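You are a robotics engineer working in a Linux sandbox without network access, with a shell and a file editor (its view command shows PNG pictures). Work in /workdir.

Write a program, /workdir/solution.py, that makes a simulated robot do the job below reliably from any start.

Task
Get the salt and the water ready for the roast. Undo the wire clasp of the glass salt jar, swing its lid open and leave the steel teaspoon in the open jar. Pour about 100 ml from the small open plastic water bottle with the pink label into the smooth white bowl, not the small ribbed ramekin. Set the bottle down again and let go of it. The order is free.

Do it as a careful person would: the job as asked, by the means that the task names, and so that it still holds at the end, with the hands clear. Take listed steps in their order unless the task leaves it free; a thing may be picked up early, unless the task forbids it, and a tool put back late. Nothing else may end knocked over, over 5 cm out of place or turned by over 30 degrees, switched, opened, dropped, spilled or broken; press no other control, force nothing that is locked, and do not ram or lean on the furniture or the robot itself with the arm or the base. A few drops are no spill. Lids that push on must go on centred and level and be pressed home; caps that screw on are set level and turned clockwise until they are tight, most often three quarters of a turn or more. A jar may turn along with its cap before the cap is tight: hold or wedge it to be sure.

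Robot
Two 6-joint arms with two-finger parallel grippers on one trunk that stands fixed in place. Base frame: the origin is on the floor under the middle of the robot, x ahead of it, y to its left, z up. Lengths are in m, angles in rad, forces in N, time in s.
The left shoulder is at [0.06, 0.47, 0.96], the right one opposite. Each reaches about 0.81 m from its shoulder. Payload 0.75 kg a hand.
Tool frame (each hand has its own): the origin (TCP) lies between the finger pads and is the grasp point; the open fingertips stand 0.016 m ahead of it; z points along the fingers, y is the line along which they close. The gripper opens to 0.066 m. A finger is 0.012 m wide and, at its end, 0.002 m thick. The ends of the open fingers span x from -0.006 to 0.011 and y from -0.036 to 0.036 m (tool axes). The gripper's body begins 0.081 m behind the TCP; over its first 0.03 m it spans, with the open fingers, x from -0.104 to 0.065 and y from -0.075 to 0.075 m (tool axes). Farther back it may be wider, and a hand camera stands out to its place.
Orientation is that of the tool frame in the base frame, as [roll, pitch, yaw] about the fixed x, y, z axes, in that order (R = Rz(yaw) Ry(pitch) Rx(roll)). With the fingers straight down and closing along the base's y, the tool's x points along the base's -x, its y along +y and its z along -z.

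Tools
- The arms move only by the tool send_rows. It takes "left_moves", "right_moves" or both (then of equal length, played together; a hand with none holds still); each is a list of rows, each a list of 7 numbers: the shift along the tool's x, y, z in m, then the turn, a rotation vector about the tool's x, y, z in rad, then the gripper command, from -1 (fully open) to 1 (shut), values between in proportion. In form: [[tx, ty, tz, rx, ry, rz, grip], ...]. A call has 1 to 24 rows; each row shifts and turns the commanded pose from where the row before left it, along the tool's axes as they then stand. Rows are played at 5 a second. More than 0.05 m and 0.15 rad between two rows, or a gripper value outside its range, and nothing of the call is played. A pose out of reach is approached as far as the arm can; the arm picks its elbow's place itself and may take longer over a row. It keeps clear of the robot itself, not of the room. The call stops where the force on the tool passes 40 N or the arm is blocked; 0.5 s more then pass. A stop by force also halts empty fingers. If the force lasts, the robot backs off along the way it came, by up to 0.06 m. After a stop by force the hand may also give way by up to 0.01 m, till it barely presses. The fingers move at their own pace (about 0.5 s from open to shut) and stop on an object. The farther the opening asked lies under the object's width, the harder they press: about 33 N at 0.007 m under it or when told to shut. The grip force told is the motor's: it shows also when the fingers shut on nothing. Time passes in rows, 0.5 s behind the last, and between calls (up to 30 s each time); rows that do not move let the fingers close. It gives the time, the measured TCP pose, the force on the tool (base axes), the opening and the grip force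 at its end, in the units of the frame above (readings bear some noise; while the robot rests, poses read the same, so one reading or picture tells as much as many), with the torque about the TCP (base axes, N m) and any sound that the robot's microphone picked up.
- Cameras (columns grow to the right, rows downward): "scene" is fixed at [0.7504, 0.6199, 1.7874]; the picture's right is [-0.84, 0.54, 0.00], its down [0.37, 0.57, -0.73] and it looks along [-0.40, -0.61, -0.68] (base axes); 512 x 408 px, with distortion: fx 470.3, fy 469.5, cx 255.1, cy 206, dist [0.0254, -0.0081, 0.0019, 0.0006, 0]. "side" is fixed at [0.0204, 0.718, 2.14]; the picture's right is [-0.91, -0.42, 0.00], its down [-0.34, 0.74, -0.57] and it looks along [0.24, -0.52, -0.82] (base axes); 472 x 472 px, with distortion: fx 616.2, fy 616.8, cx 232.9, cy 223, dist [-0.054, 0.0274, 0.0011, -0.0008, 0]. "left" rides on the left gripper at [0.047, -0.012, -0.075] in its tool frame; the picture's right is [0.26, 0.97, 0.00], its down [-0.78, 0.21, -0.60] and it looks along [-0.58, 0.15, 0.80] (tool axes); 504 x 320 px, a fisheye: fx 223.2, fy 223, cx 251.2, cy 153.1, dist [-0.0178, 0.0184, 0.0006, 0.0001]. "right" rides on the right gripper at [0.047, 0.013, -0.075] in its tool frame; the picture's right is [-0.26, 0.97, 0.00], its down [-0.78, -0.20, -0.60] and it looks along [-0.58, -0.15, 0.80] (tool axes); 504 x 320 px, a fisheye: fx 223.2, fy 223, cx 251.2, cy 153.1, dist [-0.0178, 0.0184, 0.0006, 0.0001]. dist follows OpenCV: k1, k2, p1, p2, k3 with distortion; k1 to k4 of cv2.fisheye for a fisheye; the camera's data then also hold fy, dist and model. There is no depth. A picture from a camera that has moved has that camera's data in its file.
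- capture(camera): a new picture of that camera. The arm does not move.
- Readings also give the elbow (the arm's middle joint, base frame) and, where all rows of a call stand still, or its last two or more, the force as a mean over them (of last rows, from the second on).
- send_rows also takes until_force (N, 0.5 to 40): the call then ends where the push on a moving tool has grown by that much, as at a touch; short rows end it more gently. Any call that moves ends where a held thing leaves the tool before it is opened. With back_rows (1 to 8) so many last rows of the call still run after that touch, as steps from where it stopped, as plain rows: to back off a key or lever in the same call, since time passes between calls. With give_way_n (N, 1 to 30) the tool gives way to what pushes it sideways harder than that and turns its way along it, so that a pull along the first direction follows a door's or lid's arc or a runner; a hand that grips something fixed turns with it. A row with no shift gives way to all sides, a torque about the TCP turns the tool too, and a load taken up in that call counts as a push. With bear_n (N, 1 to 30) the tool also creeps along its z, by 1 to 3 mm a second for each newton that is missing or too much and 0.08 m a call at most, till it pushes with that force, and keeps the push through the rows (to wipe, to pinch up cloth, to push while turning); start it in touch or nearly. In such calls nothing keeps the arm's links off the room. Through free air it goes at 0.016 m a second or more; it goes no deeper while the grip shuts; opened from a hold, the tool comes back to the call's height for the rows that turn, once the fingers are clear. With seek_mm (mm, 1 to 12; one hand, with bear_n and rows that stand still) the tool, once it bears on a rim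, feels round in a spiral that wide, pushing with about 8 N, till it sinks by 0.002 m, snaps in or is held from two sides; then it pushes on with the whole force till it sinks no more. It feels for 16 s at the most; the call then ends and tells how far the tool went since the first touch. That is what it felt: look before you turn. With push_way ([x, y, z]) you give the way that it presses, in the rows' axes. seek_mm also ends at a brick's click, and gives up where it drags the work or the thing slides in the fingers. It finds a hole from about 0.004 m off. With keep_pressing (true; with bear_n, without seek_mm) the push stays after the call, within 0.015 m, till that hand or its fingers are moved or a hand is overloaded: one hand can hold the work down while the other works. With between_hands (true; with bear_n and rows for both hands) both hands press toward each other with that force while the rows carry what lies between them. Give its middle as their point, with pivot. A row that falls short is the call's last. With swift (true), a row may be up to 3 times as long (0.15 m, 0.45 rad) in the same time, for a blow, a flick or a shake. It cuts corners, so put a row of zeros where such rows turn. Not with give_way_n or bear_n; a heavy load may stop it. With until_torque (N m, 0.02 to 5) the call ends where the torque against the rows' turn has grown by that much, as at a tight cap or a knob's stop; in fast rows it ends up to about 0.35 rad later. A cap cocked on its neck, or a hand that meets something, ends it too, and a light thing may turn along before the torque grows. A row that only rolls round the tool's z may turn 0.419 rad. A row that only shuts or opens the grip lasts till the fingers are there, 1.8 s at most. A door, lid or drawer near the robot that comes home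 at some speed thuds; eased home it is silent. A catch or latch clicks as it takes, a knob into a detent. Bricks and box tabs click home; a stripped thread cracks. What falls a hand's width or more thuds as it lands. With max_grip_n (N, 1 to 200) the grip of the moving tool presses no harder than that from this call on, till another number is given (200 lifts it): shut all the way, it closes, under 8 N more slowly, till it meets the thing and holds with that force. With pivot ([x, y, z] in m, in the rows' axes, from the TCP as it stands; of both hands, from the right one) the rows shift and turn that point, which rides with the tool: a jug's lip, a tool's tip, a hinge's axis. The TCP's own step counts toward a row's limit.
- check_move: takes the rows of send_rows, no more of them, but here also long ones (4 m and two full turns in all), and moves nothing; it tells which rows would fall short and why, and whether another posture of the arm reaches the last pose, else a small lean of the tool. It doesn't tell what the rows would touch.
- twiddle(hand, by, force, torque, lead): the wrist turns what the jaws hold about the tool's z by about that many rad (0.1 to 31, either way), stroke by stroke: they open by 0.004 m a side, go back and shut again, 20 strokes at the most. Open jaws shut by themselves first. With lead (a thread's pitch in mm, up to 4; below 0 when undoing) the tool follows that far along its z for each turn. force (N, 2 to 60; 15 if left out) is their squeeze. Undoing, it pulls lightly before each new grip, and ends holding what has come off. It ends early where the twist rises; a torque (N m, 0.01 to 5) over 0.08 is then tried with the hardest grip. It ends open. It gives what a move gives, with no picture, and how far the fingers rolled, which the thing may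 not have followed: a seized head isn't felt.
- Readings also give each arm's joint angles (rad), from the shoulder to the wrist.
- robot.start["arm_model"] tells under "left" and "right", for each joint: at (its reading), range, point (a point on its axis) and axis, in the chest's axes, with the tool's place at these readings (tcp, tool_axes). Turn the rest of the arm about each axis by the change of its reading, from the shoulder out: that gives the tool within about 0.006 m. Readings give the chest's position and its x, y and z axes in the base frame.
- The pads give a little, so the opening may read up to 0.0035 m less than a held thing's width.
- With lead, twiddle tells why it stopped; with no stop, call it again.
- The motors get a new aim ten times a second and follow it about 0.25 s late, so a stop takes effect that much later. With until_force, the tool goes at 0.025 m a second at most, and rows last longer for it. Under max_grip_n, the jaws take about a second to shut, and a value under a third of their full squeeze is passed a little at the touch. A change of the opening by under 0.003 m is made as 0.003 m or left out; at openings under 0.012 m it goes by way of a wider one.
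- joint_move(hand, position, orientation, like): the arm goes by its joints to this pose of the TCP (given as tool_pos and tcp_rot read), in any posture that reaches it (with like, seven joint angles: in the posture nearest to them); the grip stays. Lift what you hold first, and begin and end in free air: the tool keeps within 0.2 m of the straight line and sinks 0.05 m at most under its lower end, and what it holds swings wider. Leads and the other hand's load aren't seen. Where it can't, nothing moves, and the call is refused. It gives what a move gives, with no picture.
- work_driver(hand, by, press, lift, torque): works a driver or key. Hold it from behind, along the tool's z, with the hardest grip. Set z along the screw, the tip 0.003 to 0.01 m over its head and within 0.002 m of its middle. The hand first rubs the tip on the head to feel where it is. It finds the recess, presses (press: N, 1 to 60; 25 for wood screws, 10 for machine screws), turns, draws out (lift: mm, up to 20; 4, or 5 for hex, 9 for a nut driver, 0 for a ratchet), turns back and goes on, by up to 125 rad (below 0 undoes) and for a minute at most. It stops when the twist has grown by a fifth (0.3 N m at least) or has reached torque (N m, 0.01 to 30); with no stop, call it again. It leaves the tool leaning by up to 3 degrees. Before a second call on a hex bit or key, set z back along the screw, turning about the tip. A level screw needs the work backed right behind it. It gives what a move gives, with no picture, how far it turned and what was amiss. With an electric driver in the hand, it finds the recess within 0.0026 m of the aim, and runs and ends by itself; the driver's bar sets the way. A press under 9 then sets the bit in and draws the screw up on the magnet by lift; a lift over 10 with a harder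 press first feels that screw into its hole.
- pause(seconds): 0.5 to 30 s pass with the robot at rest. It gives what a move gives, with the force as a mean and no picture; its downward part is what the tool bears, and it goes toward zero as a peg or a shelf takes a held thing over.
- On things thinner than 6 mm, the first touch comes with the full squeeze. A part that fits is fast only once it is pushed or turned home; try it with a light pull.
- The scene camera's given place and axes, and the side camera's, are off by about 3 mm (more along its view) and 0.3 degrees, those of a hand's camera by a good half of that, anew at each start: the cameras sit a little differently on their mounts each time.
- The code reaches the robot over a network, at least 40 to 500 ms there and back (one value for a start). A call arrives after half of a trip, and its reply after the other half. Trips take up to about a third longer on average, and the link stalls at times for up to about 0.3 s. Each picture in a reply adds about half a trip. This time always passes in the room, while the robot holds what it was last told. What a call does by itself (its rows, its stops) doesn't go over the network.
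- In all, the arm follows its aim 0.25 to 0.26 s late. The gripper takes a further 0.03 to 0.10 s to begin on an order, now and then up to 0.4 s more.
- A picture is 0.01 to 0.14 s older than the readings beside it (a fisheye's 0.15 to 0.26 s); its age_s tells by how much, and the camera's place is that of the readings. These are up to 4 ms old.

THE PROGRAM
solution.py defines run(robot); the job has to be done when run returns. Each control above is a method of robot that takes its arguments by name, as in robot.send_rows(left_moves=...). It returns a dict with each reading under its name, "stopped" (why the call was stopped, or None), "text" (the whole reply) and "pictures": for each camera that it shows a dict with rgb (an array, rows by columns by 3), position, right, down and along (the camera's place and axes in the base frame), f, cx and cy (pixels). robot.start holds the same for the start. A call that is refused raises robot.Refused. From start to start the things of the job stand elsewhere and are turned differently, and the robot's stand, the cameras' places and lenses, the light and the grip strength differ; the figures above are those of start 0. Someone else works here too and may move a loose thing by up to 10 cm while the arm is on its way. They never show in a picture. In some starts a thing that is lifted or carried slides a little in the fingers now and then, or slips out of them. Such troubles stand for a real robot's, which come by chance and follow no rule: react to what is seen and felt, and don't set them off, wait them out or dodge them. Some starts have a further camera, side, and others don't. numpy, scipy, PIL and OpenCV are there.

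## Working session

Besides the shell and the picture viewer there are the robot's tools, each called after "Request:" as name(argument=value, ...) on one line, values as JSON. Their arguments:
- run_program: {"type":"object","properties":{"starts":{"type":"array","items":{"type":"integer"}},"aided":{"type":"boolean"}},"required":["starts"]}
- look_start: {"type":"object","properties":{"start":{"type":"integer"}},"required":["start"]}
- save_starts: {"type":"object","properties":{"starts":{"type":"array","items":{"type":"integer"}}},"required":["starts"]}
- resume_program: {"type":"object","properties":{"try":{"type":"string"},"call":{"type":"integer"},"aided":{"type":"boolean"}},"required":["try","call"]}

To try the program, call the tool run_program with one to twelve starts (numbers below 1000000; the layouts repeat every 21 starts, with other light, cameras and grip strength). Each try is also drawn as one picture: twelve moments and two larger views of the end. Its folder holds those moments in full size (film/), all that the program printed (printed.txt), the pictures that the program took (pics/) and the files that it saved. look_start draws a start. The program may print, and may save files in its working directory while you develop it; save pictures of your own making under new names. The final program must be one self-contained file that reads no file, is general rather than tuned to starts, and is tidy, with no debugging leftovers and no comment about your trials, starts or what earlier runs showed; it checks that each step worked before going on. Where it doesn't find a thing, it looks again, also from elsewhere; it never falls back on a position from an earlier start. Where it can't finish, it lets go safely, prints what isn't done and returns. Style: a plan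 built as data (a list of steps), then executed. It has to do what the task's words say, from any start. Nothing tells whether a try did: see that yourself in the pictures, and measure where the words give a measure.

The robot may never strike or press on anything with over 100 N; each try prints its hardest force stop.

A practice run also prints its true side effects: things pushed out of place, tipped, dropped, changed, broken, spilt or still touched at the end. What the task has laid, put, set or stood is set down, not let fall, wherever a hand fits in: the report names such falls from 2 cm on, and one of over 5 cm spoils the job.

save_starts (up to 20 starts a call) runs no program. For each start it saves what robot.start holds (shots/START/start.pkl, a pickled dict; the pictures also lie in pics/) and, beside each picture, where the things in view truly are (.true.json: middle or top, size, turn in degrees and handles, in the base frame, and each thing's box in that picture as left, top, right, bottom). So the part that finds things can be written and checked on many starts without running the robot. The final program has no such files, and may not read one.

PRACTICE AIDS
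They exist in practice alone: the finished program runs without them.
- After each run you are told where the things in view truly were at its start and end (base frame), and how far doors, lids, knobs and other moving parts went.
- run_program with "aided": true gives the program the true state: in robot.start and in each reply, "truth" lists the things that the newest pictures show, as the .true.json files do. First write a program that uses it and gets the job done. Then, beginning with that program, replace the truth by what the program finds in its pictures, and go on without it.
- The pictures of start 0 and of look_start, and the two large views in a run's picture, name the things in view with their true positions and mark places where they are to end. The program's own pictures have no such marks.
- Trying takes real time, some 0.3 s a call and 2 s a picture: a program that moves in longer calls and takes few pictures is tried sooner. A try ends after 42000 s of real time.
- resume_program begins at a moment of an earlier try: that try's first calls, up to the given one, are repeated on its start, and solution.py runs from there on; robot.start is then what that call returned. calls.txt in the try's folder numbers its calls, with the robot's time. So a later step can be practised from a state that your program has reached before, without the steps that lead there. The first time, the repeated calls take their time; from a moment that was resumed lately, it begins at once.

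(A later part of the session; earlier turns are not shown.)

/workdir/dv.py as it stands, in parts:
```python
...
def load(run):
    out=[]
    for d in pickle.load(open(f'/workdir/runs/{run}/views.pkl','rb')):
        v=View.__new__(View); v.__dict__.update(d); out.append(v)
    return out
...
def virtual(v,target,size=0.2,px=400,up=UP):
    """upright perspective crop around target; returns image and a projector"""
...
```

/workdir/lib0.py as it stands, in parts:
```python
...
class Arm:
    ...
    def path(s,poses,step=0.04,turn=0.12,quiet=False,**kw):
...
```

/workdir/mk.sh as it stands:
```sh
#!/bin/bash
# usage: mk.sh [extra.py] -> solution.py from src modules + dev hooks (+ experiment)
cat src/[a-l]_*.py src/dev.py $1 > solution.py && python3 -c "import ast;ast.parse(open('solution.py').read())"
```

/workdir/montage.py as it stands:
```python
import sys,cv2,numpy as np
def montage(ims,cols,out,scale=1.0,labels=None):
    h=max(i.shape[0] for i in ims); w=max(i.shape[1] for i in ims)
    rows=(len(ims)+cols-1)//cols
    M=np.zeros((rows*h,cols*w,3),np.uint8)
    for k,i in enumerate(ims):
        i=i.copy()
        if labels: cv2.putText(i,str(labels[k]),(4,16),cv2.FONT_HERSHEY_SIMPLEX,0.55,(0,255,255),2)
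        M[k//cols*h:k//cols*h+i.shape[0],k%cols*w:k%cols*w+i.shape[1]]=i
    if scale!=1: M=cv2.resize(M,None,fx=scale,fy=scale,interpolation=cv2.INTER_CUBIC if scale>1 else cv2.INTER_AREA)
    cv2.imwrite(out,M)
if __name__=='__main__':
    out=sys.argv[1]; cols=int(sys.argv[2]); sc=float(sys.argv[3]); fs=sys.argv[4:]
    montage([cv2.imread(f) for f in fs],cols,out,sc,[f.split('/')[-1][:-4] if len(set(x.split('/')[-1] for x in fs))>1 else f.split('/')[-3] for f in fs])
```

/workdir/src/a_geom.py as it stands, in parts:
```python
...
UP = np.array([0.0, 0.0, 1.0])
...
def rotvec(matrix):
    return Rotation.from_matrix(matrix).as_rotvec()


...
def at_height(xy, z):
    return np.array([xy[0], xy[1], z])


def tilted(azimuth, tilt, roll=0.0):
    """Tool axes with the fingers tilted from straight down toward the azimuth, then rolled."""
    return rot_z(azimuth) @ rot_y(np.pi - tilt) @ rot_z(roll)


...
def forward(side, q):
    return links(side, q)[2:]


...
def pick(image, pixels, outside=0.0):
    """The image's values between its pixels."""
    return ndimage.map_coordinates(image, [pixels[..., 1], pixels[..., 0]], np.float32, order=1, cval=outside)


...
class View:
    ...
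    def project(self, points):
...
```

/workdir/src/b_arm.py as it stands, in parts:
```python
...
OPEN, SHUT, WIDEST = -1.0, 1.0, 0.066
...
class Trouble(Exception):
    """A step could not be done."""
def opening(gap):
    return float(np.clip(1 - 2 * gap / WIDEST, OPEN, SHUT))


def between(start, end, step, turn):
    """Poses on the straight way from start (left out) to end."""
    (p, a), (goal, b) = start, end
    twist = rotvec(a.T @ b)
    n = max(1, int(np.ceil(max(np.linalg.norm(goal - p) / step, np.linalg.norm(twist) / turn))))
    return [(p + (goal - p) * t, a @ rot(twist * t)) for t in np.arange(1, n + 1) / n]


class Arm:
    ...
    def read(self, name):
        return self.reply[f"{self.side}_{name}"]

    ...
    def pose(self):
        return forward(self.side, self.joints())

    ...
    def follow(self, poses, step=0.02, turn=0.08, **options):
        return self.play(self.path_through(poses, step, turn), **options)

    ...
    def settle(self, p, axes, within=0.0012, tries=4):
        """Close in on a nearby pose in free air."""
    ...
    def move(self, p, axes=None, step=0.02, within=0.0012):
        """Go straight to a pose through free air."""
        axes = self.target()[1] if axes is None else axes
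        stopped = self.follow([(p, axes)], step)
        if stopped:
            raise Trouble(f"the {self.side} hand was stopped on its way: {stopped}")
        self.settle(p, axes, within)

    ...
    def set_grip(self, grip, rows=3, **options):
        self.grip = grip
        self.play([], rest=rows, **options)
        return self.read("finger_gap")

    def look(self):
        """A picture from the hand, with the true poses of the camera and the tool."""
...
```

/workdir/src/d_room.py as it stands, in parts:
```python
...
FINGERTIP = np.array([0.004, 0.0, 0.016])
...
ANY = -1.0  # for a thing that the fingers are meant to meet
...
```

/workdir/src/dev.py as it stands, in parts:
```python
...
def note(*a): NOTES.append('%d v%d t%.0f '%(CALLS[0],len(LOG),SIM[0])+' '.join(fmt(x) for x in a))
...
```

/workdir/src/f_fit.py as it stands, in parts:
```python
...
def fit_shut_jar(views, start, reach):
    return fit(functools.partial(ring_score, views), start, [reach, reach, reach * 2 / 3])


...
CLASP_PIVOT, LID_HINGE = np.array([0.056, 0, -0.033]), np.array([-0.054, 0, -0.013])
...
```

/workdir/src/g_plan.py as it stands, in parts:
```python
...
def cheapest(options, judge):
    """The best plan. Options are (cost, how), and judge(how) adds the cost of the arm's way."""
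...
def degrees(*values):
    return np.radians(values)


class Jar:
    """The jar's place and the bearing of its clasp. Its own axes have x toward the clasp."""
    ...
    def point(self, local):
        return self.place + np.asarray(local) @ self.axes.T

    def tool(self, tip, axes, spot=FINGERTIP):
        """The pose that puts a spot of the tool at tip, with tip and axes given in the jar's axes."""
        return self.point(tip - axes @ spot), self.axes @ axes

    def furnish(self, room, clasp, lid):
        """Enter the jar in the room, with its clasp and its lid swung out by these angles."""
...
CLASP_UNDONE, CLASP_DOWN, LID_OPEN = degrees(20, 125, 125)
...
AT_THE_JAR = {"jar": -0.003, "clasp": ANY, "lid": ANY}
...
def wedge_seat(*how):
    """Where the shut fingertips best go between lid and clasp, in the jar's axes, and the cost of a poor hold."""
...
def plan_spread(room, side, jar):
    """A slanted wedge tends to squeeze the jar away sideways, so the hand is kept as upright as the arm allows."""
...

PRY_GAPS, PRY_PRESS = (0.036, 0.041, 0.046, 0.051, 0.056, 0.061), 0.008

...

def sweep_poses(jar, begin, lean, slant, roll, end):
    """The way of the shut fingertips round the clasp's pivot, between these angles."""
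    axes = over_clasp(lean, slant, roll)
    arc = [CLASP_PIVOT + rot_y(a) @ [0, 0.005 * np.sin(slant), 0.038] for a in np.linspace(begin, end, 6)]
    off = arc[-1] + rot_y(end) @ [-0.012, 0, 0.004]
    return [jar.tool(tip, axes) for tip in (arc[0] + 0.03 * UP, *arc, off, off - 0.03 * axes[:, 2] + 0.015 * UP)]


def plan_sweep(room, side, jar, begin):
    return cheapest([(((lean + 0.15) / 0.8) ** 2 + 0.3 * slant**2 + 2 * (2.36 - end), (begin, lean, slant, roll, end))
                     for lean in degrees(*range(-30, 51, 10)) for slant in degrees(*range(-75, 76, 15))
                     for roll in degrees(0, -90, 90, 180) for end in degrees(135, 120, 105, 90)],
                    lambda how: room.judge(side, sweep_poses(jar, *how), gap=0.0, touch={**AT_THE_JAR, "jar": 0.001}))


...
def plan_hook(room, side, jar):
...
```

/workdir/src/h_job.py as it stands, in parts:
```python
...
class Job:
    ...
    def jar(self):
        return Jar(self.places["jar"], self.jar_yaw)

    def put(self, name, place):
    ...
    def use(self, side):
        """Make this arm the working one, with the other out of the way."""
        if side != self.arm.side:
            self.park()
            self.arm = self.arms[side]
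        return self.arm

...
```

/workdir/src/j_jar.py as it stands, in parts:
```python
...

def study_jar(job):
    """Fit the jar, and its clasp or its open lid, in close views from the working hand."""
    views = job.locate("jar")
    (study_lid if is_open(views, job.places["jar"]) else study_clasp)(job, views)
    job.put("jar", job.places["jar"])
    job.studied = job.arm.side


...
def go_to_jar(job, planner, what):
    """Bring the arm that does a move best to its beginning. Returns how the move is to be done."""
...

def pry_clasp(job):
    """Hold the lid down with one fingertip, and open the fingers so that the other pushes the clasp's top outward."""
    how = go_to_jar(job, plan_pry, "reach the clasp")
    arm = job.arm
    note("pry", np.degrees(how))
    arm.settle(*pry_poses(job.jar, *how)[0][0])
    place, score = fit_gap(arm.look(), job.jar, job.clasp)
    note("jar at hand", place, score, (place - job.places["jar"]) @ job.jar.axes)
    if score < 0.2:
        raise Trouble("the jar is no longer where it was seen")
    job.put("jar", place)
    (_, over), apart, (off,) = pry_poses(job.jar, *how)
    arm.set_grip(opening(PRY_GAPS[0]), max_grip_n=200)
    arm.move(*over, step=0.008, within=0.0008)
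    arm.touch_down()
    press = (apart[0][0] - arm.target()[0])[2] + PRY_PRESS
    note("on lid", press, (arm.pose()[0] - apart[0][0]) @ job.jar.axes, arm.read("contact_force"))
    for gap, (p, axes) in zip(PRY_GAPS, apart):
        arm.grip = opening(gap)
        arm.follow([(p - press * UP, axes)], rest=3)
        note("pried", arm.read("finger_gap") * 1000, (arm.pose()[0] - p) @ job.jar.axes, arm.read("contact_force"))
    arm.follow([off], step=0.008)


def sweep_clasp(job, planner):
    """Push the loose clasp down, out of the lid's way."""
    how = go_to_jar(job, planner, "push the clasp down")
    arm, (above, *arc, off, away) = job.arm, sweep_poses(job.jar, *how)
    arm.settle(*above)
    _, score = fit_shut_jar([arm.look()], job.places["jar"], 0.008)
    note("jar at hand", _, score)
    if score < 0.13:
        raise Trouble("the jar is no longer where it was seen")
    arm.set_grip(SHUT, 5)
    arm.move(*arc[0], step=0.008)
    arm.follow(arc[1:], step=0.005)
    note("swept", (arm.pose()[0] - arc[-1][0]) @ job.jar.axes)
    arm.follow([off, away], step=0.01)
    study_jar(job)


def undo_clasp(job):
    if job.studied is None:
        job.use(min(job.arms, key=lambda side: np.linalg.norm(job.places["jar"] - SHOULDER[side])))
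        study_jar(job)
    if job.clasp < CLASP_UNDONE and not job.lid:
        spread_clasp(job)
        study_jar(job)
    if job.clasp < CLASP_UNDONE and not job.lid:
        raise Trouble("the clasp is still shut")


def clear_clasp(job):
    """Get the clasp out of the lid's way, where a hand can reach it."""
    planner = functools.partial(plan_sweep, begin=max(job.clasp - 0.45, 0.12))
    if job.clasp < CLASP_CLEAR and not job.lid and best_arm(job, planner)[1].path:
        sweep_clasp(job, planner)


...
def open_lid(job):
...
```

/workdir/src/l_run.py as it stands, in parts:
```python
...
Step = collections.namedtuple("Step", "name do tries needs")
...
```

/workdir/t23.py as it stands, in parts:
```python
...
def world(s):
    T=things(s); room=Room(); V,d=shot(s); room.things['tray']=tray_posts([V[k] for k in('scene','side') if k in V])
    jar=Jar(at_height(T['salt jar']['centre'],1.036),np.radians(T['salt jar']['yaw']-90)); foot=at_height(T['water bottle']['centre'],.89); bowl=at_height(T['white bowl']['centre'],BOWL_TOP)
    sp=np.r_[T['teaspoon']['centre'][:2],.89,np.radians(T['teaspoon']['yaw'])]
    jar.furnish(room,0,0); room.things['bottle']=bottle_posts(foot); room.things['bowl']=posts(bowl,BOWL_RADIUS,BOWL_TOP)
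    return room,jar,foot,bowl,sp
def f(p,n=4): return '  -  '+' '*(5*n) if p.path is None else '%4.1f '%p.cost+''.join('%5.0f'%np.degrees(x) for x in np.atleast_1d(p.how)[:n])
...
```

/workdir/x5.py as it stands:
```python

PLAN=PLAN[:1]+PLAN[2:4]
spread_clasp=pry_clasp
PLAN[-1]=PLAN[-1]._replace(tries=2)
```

```bash
cd /workdir && for s in 40 61 82; do echo == $s; sed -n '/ pry /,/TROUBLE/p' runs/029_start$s/notes.txt | cut -c1-130 | head -24; done
```

```text
== 40
92 v28 t111 pry [60 60 180]
97 v29 t116 jar at hand [0.6034 -0.0912 1.035] 0.947 [-0.0006 0.0012 0.0002]
102 v29 t123 touch down 3.000 2.278
103 v29 t125 touch down 6.000 4.085
104 v29 t126 touch down 9.000 4.681
105 v29 t127 touch down 12.000 6.487
106 v29 t129 touch down 15.000 6.591
106 v29 t129 on lid 0.014 [-0.0008 -0.0006 0.0028] (26.900 11.600 4.300)
107 v29 t130 pried 36.000 [-0.0002 0.0003 0.002] (7.800 3.400 5.300)
108 v29 t132 pried 41.000 [-0.0019 -0.0014 0.0034] (-11.500 -4.900 0.100)
109 v29 t133 pried 45.600 [-0.0048 0.0009 0.0053] (-26.000 -10.300 -4.300)
110 v29 t135 pried 50.400 [-0.0057 0.002 0.0044] (-20.000 -7.500 -0.900)
111 v29 t136    truth jar [0.61 -0.094 0.957 86 3]
111 v29 t136 pried 56.000 [-0.0051 0.0023 0.0051] (-26.500 -9.000 -3.800)
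112 v29 t138    truth jar [0.612 -0.092 0.958 86 5]
112 v29 t138 pried 60.800 [-0.0048 0.0015 0.0055] (-14.500 -3.200 0.200)
113 v29 t140    truth jar [0.606 -0.093 0.954 86 0]
127 v34 t153 locate jar [0.6034 -0.0915 1.035] 0.409
130 v35 t157 clasp [-2.584 -1.676] 0.380
130 v35 t157 TROUBLE the clasp is still shut
168 v42 t209 pry [60 60 180]
170 v43 t211 jar at hand [0.6049 -0.0909 1.035] 0.913 [0.0004 0.0015 0.0006]
177 v43 t220 touch down 3.000 -0.498
178 v43 t222 touch down 6.000 4.176
== 61
89 v28 t99 pry [60 60 180]
94 v29 t104 jar at hand [0.6038 -0.0958 1.036] 0.891 [-0.0002 -0.0004 -0.0002]
98 v29 t109 touch down 3.000 3.804
99 v29 t110 touch down 6.000 6.099
100 v29 t112 touch down 9.000 6.092
100 v29 t112 on lid 0.008 [-0.0017 0.0002 0.003] (27.700 12.200 3.600)
101 v29 t113 pried 35.900 [-0.0009 -0.0001 0.0027] (12.400 5.700 8.300)
102 v29 t115 pried 41.100 [-0.0023 -0.001 0.0068] (-23.800 -9.400 -4.300)
103 v29 t116 pried 45.900 [-0.0031 -0.0005 0.0074] (-25.600 -10.600 -4.100)
104 v29 t118 pried 51.100 [-0.0022 -0.0011 0.0078] (-24.300 -8.200 -3.900)
105 v29 t119 pried 55.900 [-0.0024 -0.0008 0.007] (-25.200 -10.100 -5.300)
106 v29 t121 pried 61.100 [-0.0016 -0.001 0.0072] (-25.200 -9.000 -5.000)
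121 v34 t136 locate jar [0.6041 -0.0949 1.035] 0.408
128 v35 t146 clasp [356.1 0] 0.367
128 v35 t146 TROUBLE the clasp is still shut
157 v42 t181 pry [60 60 180]
162 v43 t186 jar at hand [0.6044 -0.0993 1.035] 0.756 [0.0005 -0.0039 -0.0011]
169 v43 t195 touch down 3.000 3.785
170 v43 t196 touch down 6.000 4.474
171 v43 t197 touch down 9.000 6.975
172 v43 t199 touch down 12.000 7.080
172 v43 t199 on lid 0.010 [0.0004 0.0005 0.0033] (10.800 4.000 9.100)
173 v43 t200 pried 35.900 [0.0006 0.0028 0.0028] (20.800 7.400 14.200)
174 v43 t202 pried 41.100 [-0.0019 0.0017 0.0034] (-20.200 -9.100 -1.500)
== 82
89 v28 t87 pry [60 60 180]
93 v29 t91 jar at hand [0.605 -0.0963 1.035] 0.857 [0.002 -0.0024 -0.0002]
100 v29 t99 touch down 3.000 4.303
101 v29 t100 touch down 6.000 6.104
102 v29 t101 touch down 9.000 6.200
102 v29 t101 on lid 0.007 [-0.0001 0 0.004] (26.700 12.200 3.300)
103 v29 t103 pried 35.800 [-0.0006 0.0019 0.0033] (8.500 3.200 5.700)
104 v29 t104 pried 41.000 [-0.0025 0.0008 0.0034] (-9.600 -2.900 -2.400)
105 v29 t106 pried 45.800 [-0.0051 0.0024 0.004] (-21.800 -7.700 -3.800)
106 v29 t107 pried 50.900 [-0.0038 -0.0006 0.0089] (-24.100 -9.500 -4.600)
107 v29 t108 pried 55.700 [-0.0033 -0.0006 0.0084] (-15.200 -6.300 -1.700)
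108 v29 t110 pried 60.800 [-0.0036 -0.0007 0.0079] (-20.300 -8.400 -1.200)
123 v34 t123 locate jar [0.6044 -0.0933 1.035] 0.466
126 v35 t126 clasp [356.9 -0.9311] 0.297
126 v35 t126 TROUBLE the clasp is still shut
157 v42 t159 pry [60 60 180]
162 v43 t164 jar at hand [0.6052 -0.0952 1.035] 0.833 [0.0012 -0.0017 -0.0002]
169 v43 t172 touch down 3.000 1.277
170 v43 t173 touch down 6.000 2.867
171 v43 t174 touch down 9.000 3.029
171 v43 t174 on lid 0.011 [-0.0011 -0.0006 0.0034] (27.500 12.100 4.200)
172 v43 t176 pried 35.800 [0.0012 -0.0008 0.0028] (6.400 3.500 4.400)
173 v43 t177 pried 40.600 [-0.0007 -0.0018 0.0062] (-24.200 -8.000 -5.000)
174 v43 t178 pried 45.800 [-0.0008 -0.0013 0.0084] (-24.100 -9.600 -5.000)
```

```bash
cd /workdir && grep -n "^def \|^class " src/a_geom.py | tr '\n' ' '; cat > t62.py <<'E'
from dv import *
F=pickle.load(open(f'runs/{sys.argv[1]}/forces.pkl','rb')); a,b=map(int,sys.argv[2:4])
def jac(side,q):
    p,R=forward(side,q); J=[]
    for i in range(6):
        p2,R2=forward(side,q+np.eye(6)[i]*1e-5); J.append(np.r_[p2-p,rotvec(R2@R.T)]/1e-5)
    return np.array(J).T
np.set_printoptions(precision=2)
for side,q,w,st,g,c in F:
    if a<=c<=b: print(c,(q*1000).round(),'tau',jac(side,q).T@w,w[:3])
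print(jac(side,[f for f in F if f[5]==b][0][1])[:3])
E
python3 t62.py 029_start61 94 107 | cut -c1-170
```

```text
19:def unit(v): 24:def rot(vector): 28:def rotvec(matrix): 32:def rot_y(a): 37:def rot_z(a): 42:def heading(a): 46:def bearing(v): 50:def wrap(a): 54:def at_height(xy, z): 58:def tilted(azimuth, tilt, roll=0.0): 63:def climb(score, start, reach, n=7, rounds=4): 75:def circle(centre, radius, z, n=48): 89:def links(side, q): 99:def forward(side, q): 103:def postures(side, p, axes, margin=0.0): 120:def posture_near(side, p, axes, like, margin=0.0): 126:def pick(image, pixels, outside=0.0): 131:def blur(image, sigma): 135:def disc(size): 139:class View: 95 [ 438.  681.  819.  721.  796. 2323.] tau [-1.45  3.06 -0.51 -0.22 -2.14  0.02] [14.2  7.  -2. ]
96 [ 438.  679.  887.  761.  750. 2260.] tau [-3.33  2.11 -3.37 -0.04 -4.02 -0.02] [27.6 11.8  1.7]
97 [ 440.  667.  904.  761.  737. 2258.] tau [-2.86  1.67 -4.03  0.36 -4.24  0.12] [28.9 13.4  2.7]
98 [ 440.  663.  923.  777.  724. 2236.] tau [-3.26  1.27 -4.29  0.11 -4.25 -0.09] [28.8 12.6  3.1]
99 [ 440.  663.  934.  785.  717. 2224.] tau [-3.35  0.87 -4.54  0.17 -4.26 -0.08] [28.6 12.3  3.5]
100 [ 440.  658.  942.  794.  710. 2215.] tau [-3.09  0.74 -4.51  0.26 -4.13 -0.05] [27.7 12.2  3.6]
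101 [ 436.  658.  953.  824.  702. 2187.] tau [-1.11 -4.11 -4.94  0.82 -2.32  0.  ] [12.4  5.7  8.3]
102 [ 433.  658.  935.  808.  719. 2203.] tau [ 3.2   0.15  4.29 -0.44  3.71 -0.08] [-23.8  -9.4  -4.3]
103 [ 429.  663.  923.  805.  728. 2197.] tau [ 3.13 -0.24  4.34 -0.26  3.94  0.05] [-25.6 -10.6  -4.1]
104 [ 426.  667.  920.  806.  724. 2196.] tau [ 4.1   0.03  4.2  -0.19  3.98  0.  ] [-24.3  -8.2  -3.9]
105 [ 422.  675.  904.  799.  733. 2197.] tau [ 3.14  0.69  4.79 -0.31  4.01  0.08] [-25.2 -10.1  -5.3]
106 [ 417.  688.  883.  799.  747. 2203.] tau [ 3.75  0.54  4.53 -0.34  4.04 -0.05] [-25.2  -9.   -5. ]
107 [ 415.  695.  742.  712.  843. 2332.] tau [ 3.    2.05  5.65 -0.39  4.96  0.06] [-28.  -12.   -9.5]
[[-0.36  0.13 -0.05 -0.06 -0.16  0.  ]
 [ 0.58  0.06 -0.02  0.1   0.03  0.  ]
 [ 0.   -0.68 -0.44  0.1  -0.12  0.  ]]
```

```bash
cd /workdir && python3 - <<'E'
p='src/g_plan.py'; s=open(p).read()
s=s.replace("0.056, 0.061), 0.008","0.056, 0.061), 0.026")
open(p,'w').write(s)
p='src/j_jar.py'; s=open(p).read()
s=s.replace('''    for gap, (p, axes) in zip(PRY_GAPS, apart):
        arm.grip = opening(gap)
        arm.follow([(p - press * UP, axes)], rest=3)''','''    for gap, (p, axes) in zip(PRY_GAPS, apart):
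        arm.grip = opening(gap)
        arm.follow([(p - press * UP, axes)], step=0.005, rest=3)''')
s=s.replace('''(arm.pose()[0] - p) @ job.jar.axes, arm.read("contact_force"))
    arm.follow([off]''','''(arm.pose()[0] - p) @ job.jar.axes, arm.read("contact_force"), np.degrees(rotvec(axes.T @ arm.pose()[1])).round(1))
    arm.follow([off]''')
open(p,'w').write(s)
E
sed -i 's/tries=2/tries=1/' x5.py; ./mk.sh x5.py
```

```text
(no output)
```

Request:
run_program(starts=[40,61], aided=true)

```text
start 40: the program ran to its end; ended at 164 s after 134 calls; force stops 0; side effects: none; picture: runs/030_start40/film.png
truly, at the start (base frame, m): wire clasp middle [0.663, -0.097, 1.029], turned to 0.0 degrees (shut 0.0, open 150.0); salt jar lid middle [0.606, -0.093, 1.03], turned to -0.0 degrees (shut 0.0, open 125.0); teaspoon middle [0.406, -0.009, 0.897], turned 94.0 degrees; salt jar middle [0.606, -0.093, 0.954], turned 86.0 degrees; water bottle middle [0.507, 0.272, 0.971], turned -89.0 degrees; white bowl middle [0.629, 0.056, 0.925], turned 175.0 degrees; white onion slice middle [0.333, -0.453, 0.959], turned -90.0 degrees; rosemary sprig middle [0.368, -0.473, 0.968], turned 165.0 degrees; potato chunk middle [0.313, -0.461, 0.953], turned 150.0 degrees; red pepper strip middle [0.34, -0.48, 0.944], turned -9.0 degrees; tomato wedge middle [0.344, -0.537, 0.95], turned -65.0 degrees; rosemary sprig middle [0.369, -0.368, 0.973], turned -146.0 degrees; green pepper strip middle [0.287, -0.386, 0.951], turned -23.0 degrees; potato chunk middle [0.327, -0.428, 0.939], turned -179.0 degrees; rosemary sprig middle [0.395, -0.498, 0.95], turned 126.0 degrees; tomato wedge middle [0.384, -0.532, 0.949], turned -5.0 degrees
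truly, at the end (base frame, m): wire clasp middle [0.669, -0.092, 1.029], turned to 0.0 degrees (shut 0.0, open 150.0); salt jar lid middle [0.613, -0.105, 1.03], turned to -0.0 degrees (shut 0.0, open 125.0); teaspoon middle [0.406, -0.009, 0.897], turned 94.0 degrees; salt jar middle [0.613, -0.105, 0.954], turned 103.0 degrees; water bottle middle [0.507, 0.272, 0.971], turned -89.0 degrees; white bowl middle [0.629, 0.056, 0.925], turned 175.0 degrees; shaker cap middle [0.765, -0.175, 0.979], turned 180.0 degrees; wine bottle cap middle [0.847, -0.159, 1.189], turned -128.0 degrees; potato chunk middle [0.578, -0.227, 0.934], turned -58.0 degrees; pepper shaker middle [0.765, -0.175, 0.938], turned 180.0 degrees; white wine bottle middle [0.847, -0.159, 1.042], turned -128.0 degrees; lemon half middle [0.719, -0.201, 0.904]; potato chunk middle [0.536, -0.241, 0.955], turned 23.0 degrees; rosemary sprig middle [0.606, -0.305, 0.955], turned -40.0 degrees; red onion slice middle [0.536, -0.216, 0.938], turned -153.0 degrees; red onion slice middle [0.545, -0.227, 0.936], turned 134.0 degrees
truly, parts that move: wire clasp turns from 0 (shut) to 150 (open) degrees: 0 at the start, 0 to 0.1 on the way, 0 at the end; salt jar lid turns from 0 (shut) to 125 (open) degrees: -0 at the start, -0 to -0 on the way, -0 at the end; pan handle turns from 0 (shut) to 95 (open) degrees: -0 at the start, -0 to -0 on the way, -0 at the end
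Not done: undo the clasp (the clasp is still shut).

start 61: the program ran to its end; ended at 150 s after 129 calls; force stops 0; side effects: none; picture: runs/030_start61/film.png
truly, at the start (base frame, m): wire clasp middle [0.663, -0.097, 1.029], turned to 0.0 degrees (shut 0.0, open 150.0); salt jar lid middle [0.606, -0.093, 1.03], turned to -0.0 degrees (shut 0.0, open 125.0); teaspoon middle [0.406, -0.009, 0.897], turned 94.0 degrees; salt jar middle [0.606, -0.093, 0.954], turned 86.0 degrees; water bottle middle [0.507, 0.272, 0.971], turned -89.0 degrees; white bowl middle [0.629, 0.056, 0.925], turned 175.0 degrees; white onion slice middle [0.333, -0.453, 0.959], turned -90.0 degrees; rosemary sprig middle [0.368, -0.473, 0.968], turned 165.0 degrees; potato chunk middle [0.313, -0.461, 0.953], turned 150.0 degrees; red pepper strip middle [0.34, -0.48, 0.944], turned -9.0 degrees; tomato wedge middle [0.344, -0.537, 0.95], turned -65.0 degrees; rosemary sprig middle [0.369, -0.368, 0.973], turned -146.0 degrees; green pepper strip middle [0.287, -0.386, 0.951], turned -23.0 degrees; potato chunk middle [0.327, -0.428, 0.939], turned -179.0 degrees; rosemary sprig middle [0.395, -0.498, 0.95], turned 126.0 degrees; tomato wedge middle [0.384, -0.532, 0.949], turned -5.0 degrees
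truly, at the end (base frame, m): wire clasp middle [0.663, -0.097, 1.029], turned to 0.0 degrees (shut 0.0, open 150.0); salt jar lid middle [0.606, -0.093, 1.03], turned to -0.0 degrees (shut 0.0, open 125.0); teaspoon middle [0.406, -0.009, 0.897], turned 94.0 degrees; salt jar middle [0.606, -0.093, 0.954], turned 86.0 degrees; water bottle middle [0.507, 0.272, 0.971], turned -89.0 degrees; white bowl middle [0.629, 0.056, 0.925], turned 175.0 degrees; shaker cap middle [0.765, -0.175, 0.979], turned 180.0 degrees; wine bottle cap middle [0.847, -0.159, 1.189], turned -128.0 degrees; potato chunk middle [0.578, -0.227, 0.934], turned -58.0 degrees; pepper shaker middle [0.765, -0.175, 0.938], turned 180.0 degrees; white wine bottle middle [0.847, -0.159, 1.042], turned -128.0 degrees; potato chunk middle [0.536, -0.241, 0.955], turned 23.0 degrees; lemon half middle [0.719, -0.201, 0.904]; red onion slice middle [0.536, -0.216, 0.938], turned -153.0 degrees; rosemary sprig middle [0.606, -0.305, 0.955], turned -40.0 degrees; red onion slice middle [0.545, -0.227, 0.936], turned 134.0 degrees
truly, parts that move: wire clasp turns from 0 (shut) to 150 (open) degrees: 0 at the start, 0 to 0.1 on the way, 0 at the end; salt jar lid turns from 0 (shut) to 125 (open) degrees: -0 at the start, -0 to -0 on the way, -0 at the end; pan handle turns from 0 (shut) to 95 (open) degrees: -0 at the start, -0 to -0 on the way, -0 at the end
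Not done: undo the clasp (the clasp is still shut).
```

```bash
cd /workdir && for s in 40 61; do echo == $s; sed -n '/on lid/,/cpu/p' runs/030_start$s/notes.txt | cut -c1-150 | head -24; done
```

```text
== 40
108 v29 t130 on lid 0.036 [-0.0021 0.001 0.0028] (25.000 11.000 5.300)
109 v29 t133 pried 36.000 [0.0012 0.0029 0.0018] (16.300 8.200 16.200) [-0.7 3.6 0.2]
110 v29 t135 pried 40.800 [-0.0013 0.0044 0.002] (-12.300 -2.800 7.100) [-0.7 3.6 -0.2]
111 v29 t136 pried 45.200 [-0.0033 0.0057 0.0026] (-22.300 -6.800 4.300) [-0.2 3.4 -0.6]
112 v29 t138    truth jar [0.608 -0.093 0.956 86 2]
112 v29 t138 pried 50.800 [-0.0037 0.0051 0.003] (-22.200 -6.100 3.400) [-0.3 3.3 -0.1]
113 v29 t139    truth jar [0.61 -0.093 0.957 86 4]
113 v29 t139 pried 55.200 [-0.0032 0.0053 0.0038] (-15.900 -3.200 7.600) [-0.1 3.3 -0.3]
114 v29 t141    truth jar [0.613 -0.105 0.954 103 0]
114 v29 t141 pried 61.200 [0.0008 0.001 0.002] (-16.600 -8.500 4.800) [-0.7 3.3 0.1]
129 v34 t157 locate jar [0.6104 -0.1031 1.032] 0.400
132 v35 t160 clasp [14.38 0.1862] 0.404
132 v35 t160 TROUBLE the clasp is still shut
134 v35 t164 cpu 18.148
== 61
99 v29 t110 on lid 0.027 [-0.0004 -0.0006 0.003] (25.000 11.300 2.800)
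100 v29 t113 pried 35.900 [0.0002 0.0016 0.002] (18.600 9.000 14.500) [-0.5 3 0.2]
101 v29 t114 pried 41.100 [-0.0001 -0.0008 0.0023] (-2.800 -1.300 7.500) [-0.8 2.5 -0.6]
102 v29 t116 pried 45.500 [-0.0036 0.0031 0.0023] (-23.600 -8.000 0.700) [-0.2 2.4 -0.5]
103 v29 t118    truth jar [0.608 -0.093 0.955 86 1]
103 v29 t118 pried 51.100 [-0.0048 0.0037 0.0029] (-23.900 -8.000 2.000) [-0.3 2.5 -0.3]
104 v29 t119 pried 55.100 [-0.0044 0.0035 0.0036] (-22.600 -5.700 0.800) [-0.1 2.6 -0.3]
105 v29 t121    truth jar [0.611 -0.092 0.957 86 4]
105 v29 t121 pried 60.700 [-0.0048 0.0036 0.0047] (-22.500 -7.900 2.400) [-0.3 2.6 -0.7]
106 v29 t123    truth jar [0.606 -0.093 0.954 86 0]
120 v34 t136 locate jar [0.6063 -0.0963 1.035] 0.414
127 v35 t146 clasp [356 -0.7448] 0.376
127 v35 t146 TROUBLE the clasp is still shut
129 v35 t150 cpu 17.904
```

```bash
cd /workdir
cat > t63.py <<'E'
from dv import *
ims=[]
for run in('028_start60','028_start46','030_start40','028_start44','028_start55'):
    V=load(run)
    for i,v in enumerate(V):
        if v.name in('left','right') and 'jar' in v.truth and v.truth.get('lid',[0])[0]<1 and 'undo_clasp' in v.tag+' undo_clasp'*('study_jar' in v.tag):
            t=v.truth['jar']; jar=Jar(at_height(t,1.036),np.radians(t[3]-90)); e=(v.p-jar.point(LID_HINGE))@jar.axes
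            if e[0]<0.03 and np.linalg.norm(e)<.2:
                im=virtual(v,jar.point(LID_HINGE),.09,300); im=im[0] if isinstance(im,tuple) else im
                u=v.project(jar.point(LID_HINGE)[None])
                if pick(v.free,u)[0]>.9:
                    im=np.ascontiguousarray(im); cv2.putText(im,str((e*1000).round()),(3,14),0,.45,(255,255,0),1); ims.append(im)
print(len(ims)); ims=ims[::max(1,len(ims)//12)][:12]
while len(ims)%4: ims.append(0*ims[0])
cv2.imwrite('v/h.png',np.vstack([np.hstack(ims[i:i+4]) for i in range(0,len(ims),4)])[...,::-1])
E
python3 t63.py 2>&1 | tail -3
cat > t64.py <<'E'
from t23 import *
room,jar0,foot,bowl,sp=world(19)
for dx,dy,turn in((0,0,0),(-.035,-.02,0),(-.035,-.02,-24),(-.035,-.02,24),(-.04,0,-24),(-.07,-.02,-24),(-.07,0,-50),(-.1,0,-24),(-.1,0,0),(-.05,0,-70)):
    jar=Jar(jar0.place+[dx,dy,0],jar0.yaw+np.radians(turn)); jar.furnish(room,0,0); p=plan_spread(room,'right',jar)
    out='%.3f %.3f %3d spread '%(dx,dy,turn)+f(p,3)+(' seat c%.1f'%wedge_seat(*p.how)[1] if p.path else '')
    out+=' sweep '+f(plan_sweep(room,'right',jar,.5),3); jar.furnish(room,CLASP_DOWN,0); out+=' hook '+f(plan_hook(room,'right',jar),3)
    print(out,flush=True)
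E
timeout 500 python3 t64.py | cut -c1-150
```

```text
18
0.000 0.000   0 spread 11.4    30   50  -90 seat c7.1 sweep   -                  hook  4.9  -110   65   90
-0.035 -0.020   0 spread  8.3    20   45  -90 seat c5.1 sweep   -                  hook  4.6  -110   55   90
-0.035 -0.020 -24 spread  4.5     0   40   90 seat c1.7 sweep  2.7    29   10   45 hook  1.7   -80   55  -90
-0.035 -0.020  24 spread 13.2    30   50  -90 seat c7.1 sweep   -                  hook   -                 
-0.040 0.000 -24 spread  4.6     0   45   90 seat c1.8 sweep  2.7    29   10   45 hook  1.6   -80   55  -90
-0.070 -0.020 -24 spread  3.5     0   35   90 seat c1.7 sweep  1.8    29    0   45 hook  1.3   -70   55   90
-0.070 0.000 -50 spread  3.1     0   30  -90 seat c1.7 sweep  1.7    29    0   30 hook  1.1   -70   55  -90
-0.100 0.000 -24 spread  3.1     0   30   90 seat c1.6 sweep  1.6    29    0   45 hook  1.1   -70   55   90
-0.100 0.000   0 spread  4.8     5   40   90 seat c2.3 sweep  2.7    29   10   45 hook  2.6   -80   55  -90
-0.050 0.000 -70 spread  2.9    -5   30   90 seat c1.7 sweep  2.2    29  -10   45 hook  1.2   -90   75   90
```

View /workdir/v/h.png

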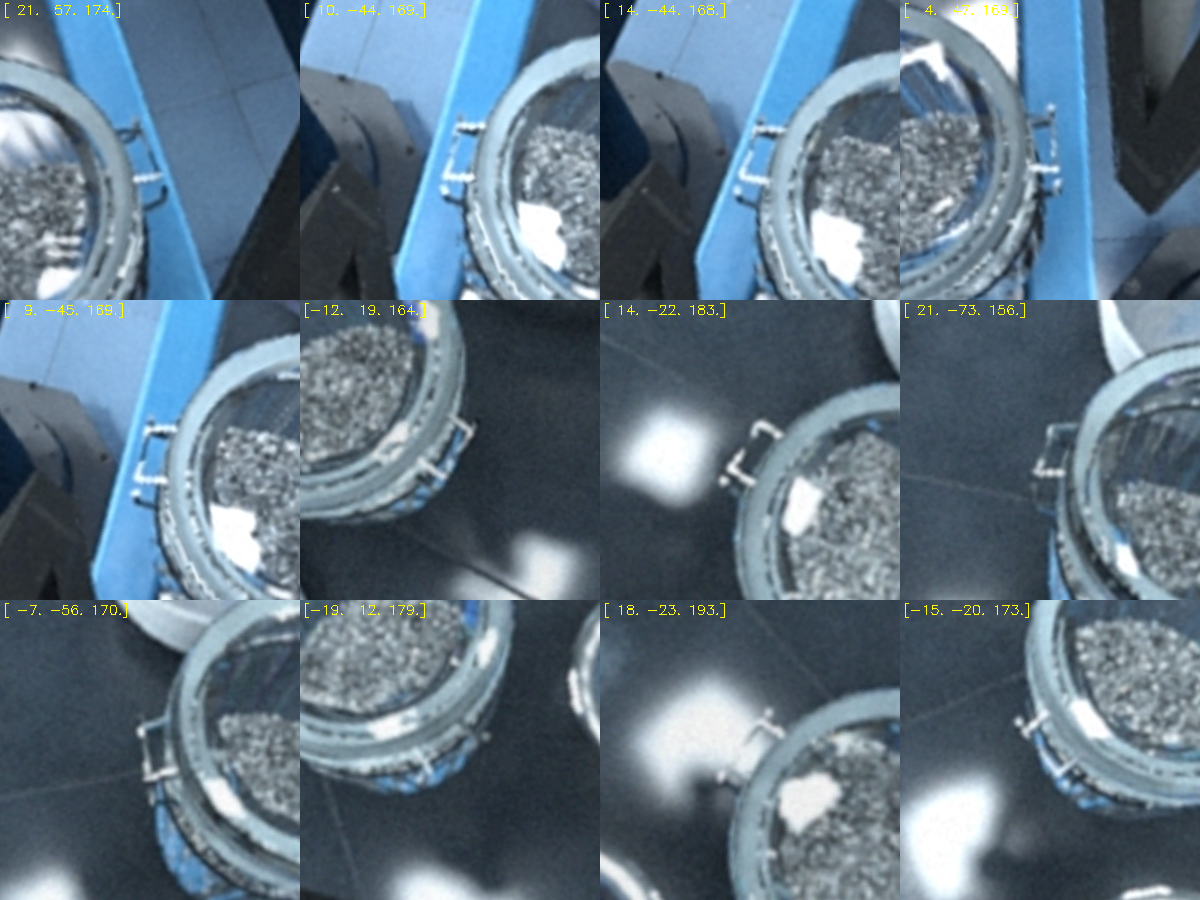

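```bash
cd /workdir && python3 - <<'E'
p='src/g_plan.py'; s=open(p).read()
a=s.index('PRY_GAPS, PRY_PRESS'); b=s.index('def sweep_poses(')
s=s[:a]+'''HINGE_GAP = 0.036


def haul_poses(jar, goal, tilt, roll):
    """Ways of the hand: in round the jar's hinge, along with the jar's back just off the counter, and off."""
    axes = tilted(0, tilt, roll)
    corner = FINGERTIP + [0.005 * np.sign(axes[2, 0]), 0, 0]
    (p, a), (q, b) = (j.tool(LID_HINGE + [0.006, 0, 0.002], axes, corner) for j in (jar, goal))
    return ([(p - back * a[:, 2], a) for back in (0.035, 0.012, 0)],
            [(p + 0.005 * UP, a), (q + 0.005 * UP, b), (q, b)], [(q - 0.035 * b[:, 2], b)])


def plan_haul(room, side, jar, goal):
    def judge(how):
        enter, along, off = haul_poses(jar, goal, *how)
        return room.judge(side, [enter[0], enter[-1], *between(*along[:2], 0.04, 0.3), off[0]], gap=HINGE_GAP,
                          touch={**AT_THE_JAR, "jar": ANY})

    return cheapest([(((tilt - 1.1) / 0.5) ** 2, (tilt, roll)) for tilt in degrees(*range(35, 80, 5)) for roll in (0, np.pi)], judge)


'''+s[b:]
open(p,'w').write(s)
p='src/j_jar.py'; s=open(p).read()
a=s.index('def pry_clasp('); b=s.index('def sweep_clasp(')
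s=s[:a]+'''def haul_jar(job, goal):
    """Pinch the jar by its hinge and slide it to the goal."""
    how = go_to_jar(job, functools.partial(plan_haul, goal=goal), "take the jar by its hinge")
    arm = job.arm
    note("haul", np.degrees(how))
    arm.settle(*haul_poses(job.jar, goal, *how)[0][0])
    place, score = fit_shut_jar([arm.look()], job.places["jar"], 0.006)
    note("jar at hand", place, score, (place - job.places["jar"]) @ job.jar.axes)
    if score < 0.13:
        raise Trouble("the jar is no longer where it was seen")
    job.put("jar", place)
    enter, along, off = haul_poses(job.jar, Jar(at_height(goal.place, place[2]), goal.yaw), *how)
    arm.set_grip(opening(HINGE_GAP))
    for pose in enter[1:]:
        arm.move(*pose, step=0.006, within=0.0008)
    gap = arm.set_grip(SHUT, 6, max_grip_n=200)
    note("hinge", gap * 1000, (arm.pose()[0] - enter[-1][0]) @ job.jar.axes)
    arm.look()
    if 0.012 < gap < 0.028:
        arm.move(*along[0], step=0.003, within=0.002)
        stopped = arm.follow(along[1:], step=0.004, turn=0.03, rest=2)
        note("hauled", stopped, arm.read("finger_gap") * 1000, (arm.pose()[0] - along[-1][0]) @ job.jar.axes)
        job.jar_yaw = goal.yaw
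        job.put("jar", at_height(goal.place, place[2]))
        job.sighted.pop("jar", None)
    arm.set_grip(opening(HINGE_GAP), 4)
    p, axes = arm.pose()
    arm.follow([(p - 0.035 * axes[:, 2], axes)], step=0.008)
    study_jar(job)


'''+s[b:]
open(p,'w').write(s)
open('x5.py','w').write('''
def test(job):
    job.use('right'); study_jar(job); home=job.jar
    haul_jar(job, Jar(home.place+[-.1,0,0], home.yaw-np.radians(24)))
    undo_clasp(job); clear_clasp(job)
    haul_jar(job, Jar(home.place+[-.025,-.01,0], home.yaw-np.radians(18)))
    open_lid(job)
PLAN=PLAN[:1]+[Step('test',test,1,None)]
''')
E
./mk.sh x5.py; python3 - <<'E'
import sys; sys.path.insert(0,'/workdir')
from t23 import *
room,jar,foot,bowl,sp=world(19)
g=Jar(jar.place+[-.1,0,0], jar.yaw-np.radians(24))
for side in('left','right'):
    p=plan_haul(room,side,jar,g); print(f(p,2),p.path and np.round([q[2] for q in p.path],2))
g.furnish(room,CLASP_DOWN,0)
for side in('left','right'):
    p=plan_haul(room,side,g,Jar(jar.place+[-.025,-.01,0], jar.yaw-np.radians(18))); print(f(p,2),p.path and np.round([q[2] for q in p.path],2))
E
```

```text
  -             None
 0.2    70  180 [1.42 1.35 1.26 1.14 0.98 0.93]
 0.8    65  180 [1.38 1.26 1.04 0.76 0.97]
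 0.4    55  180 [0.78 0.87 0.84 0.8  0.8 ]
```

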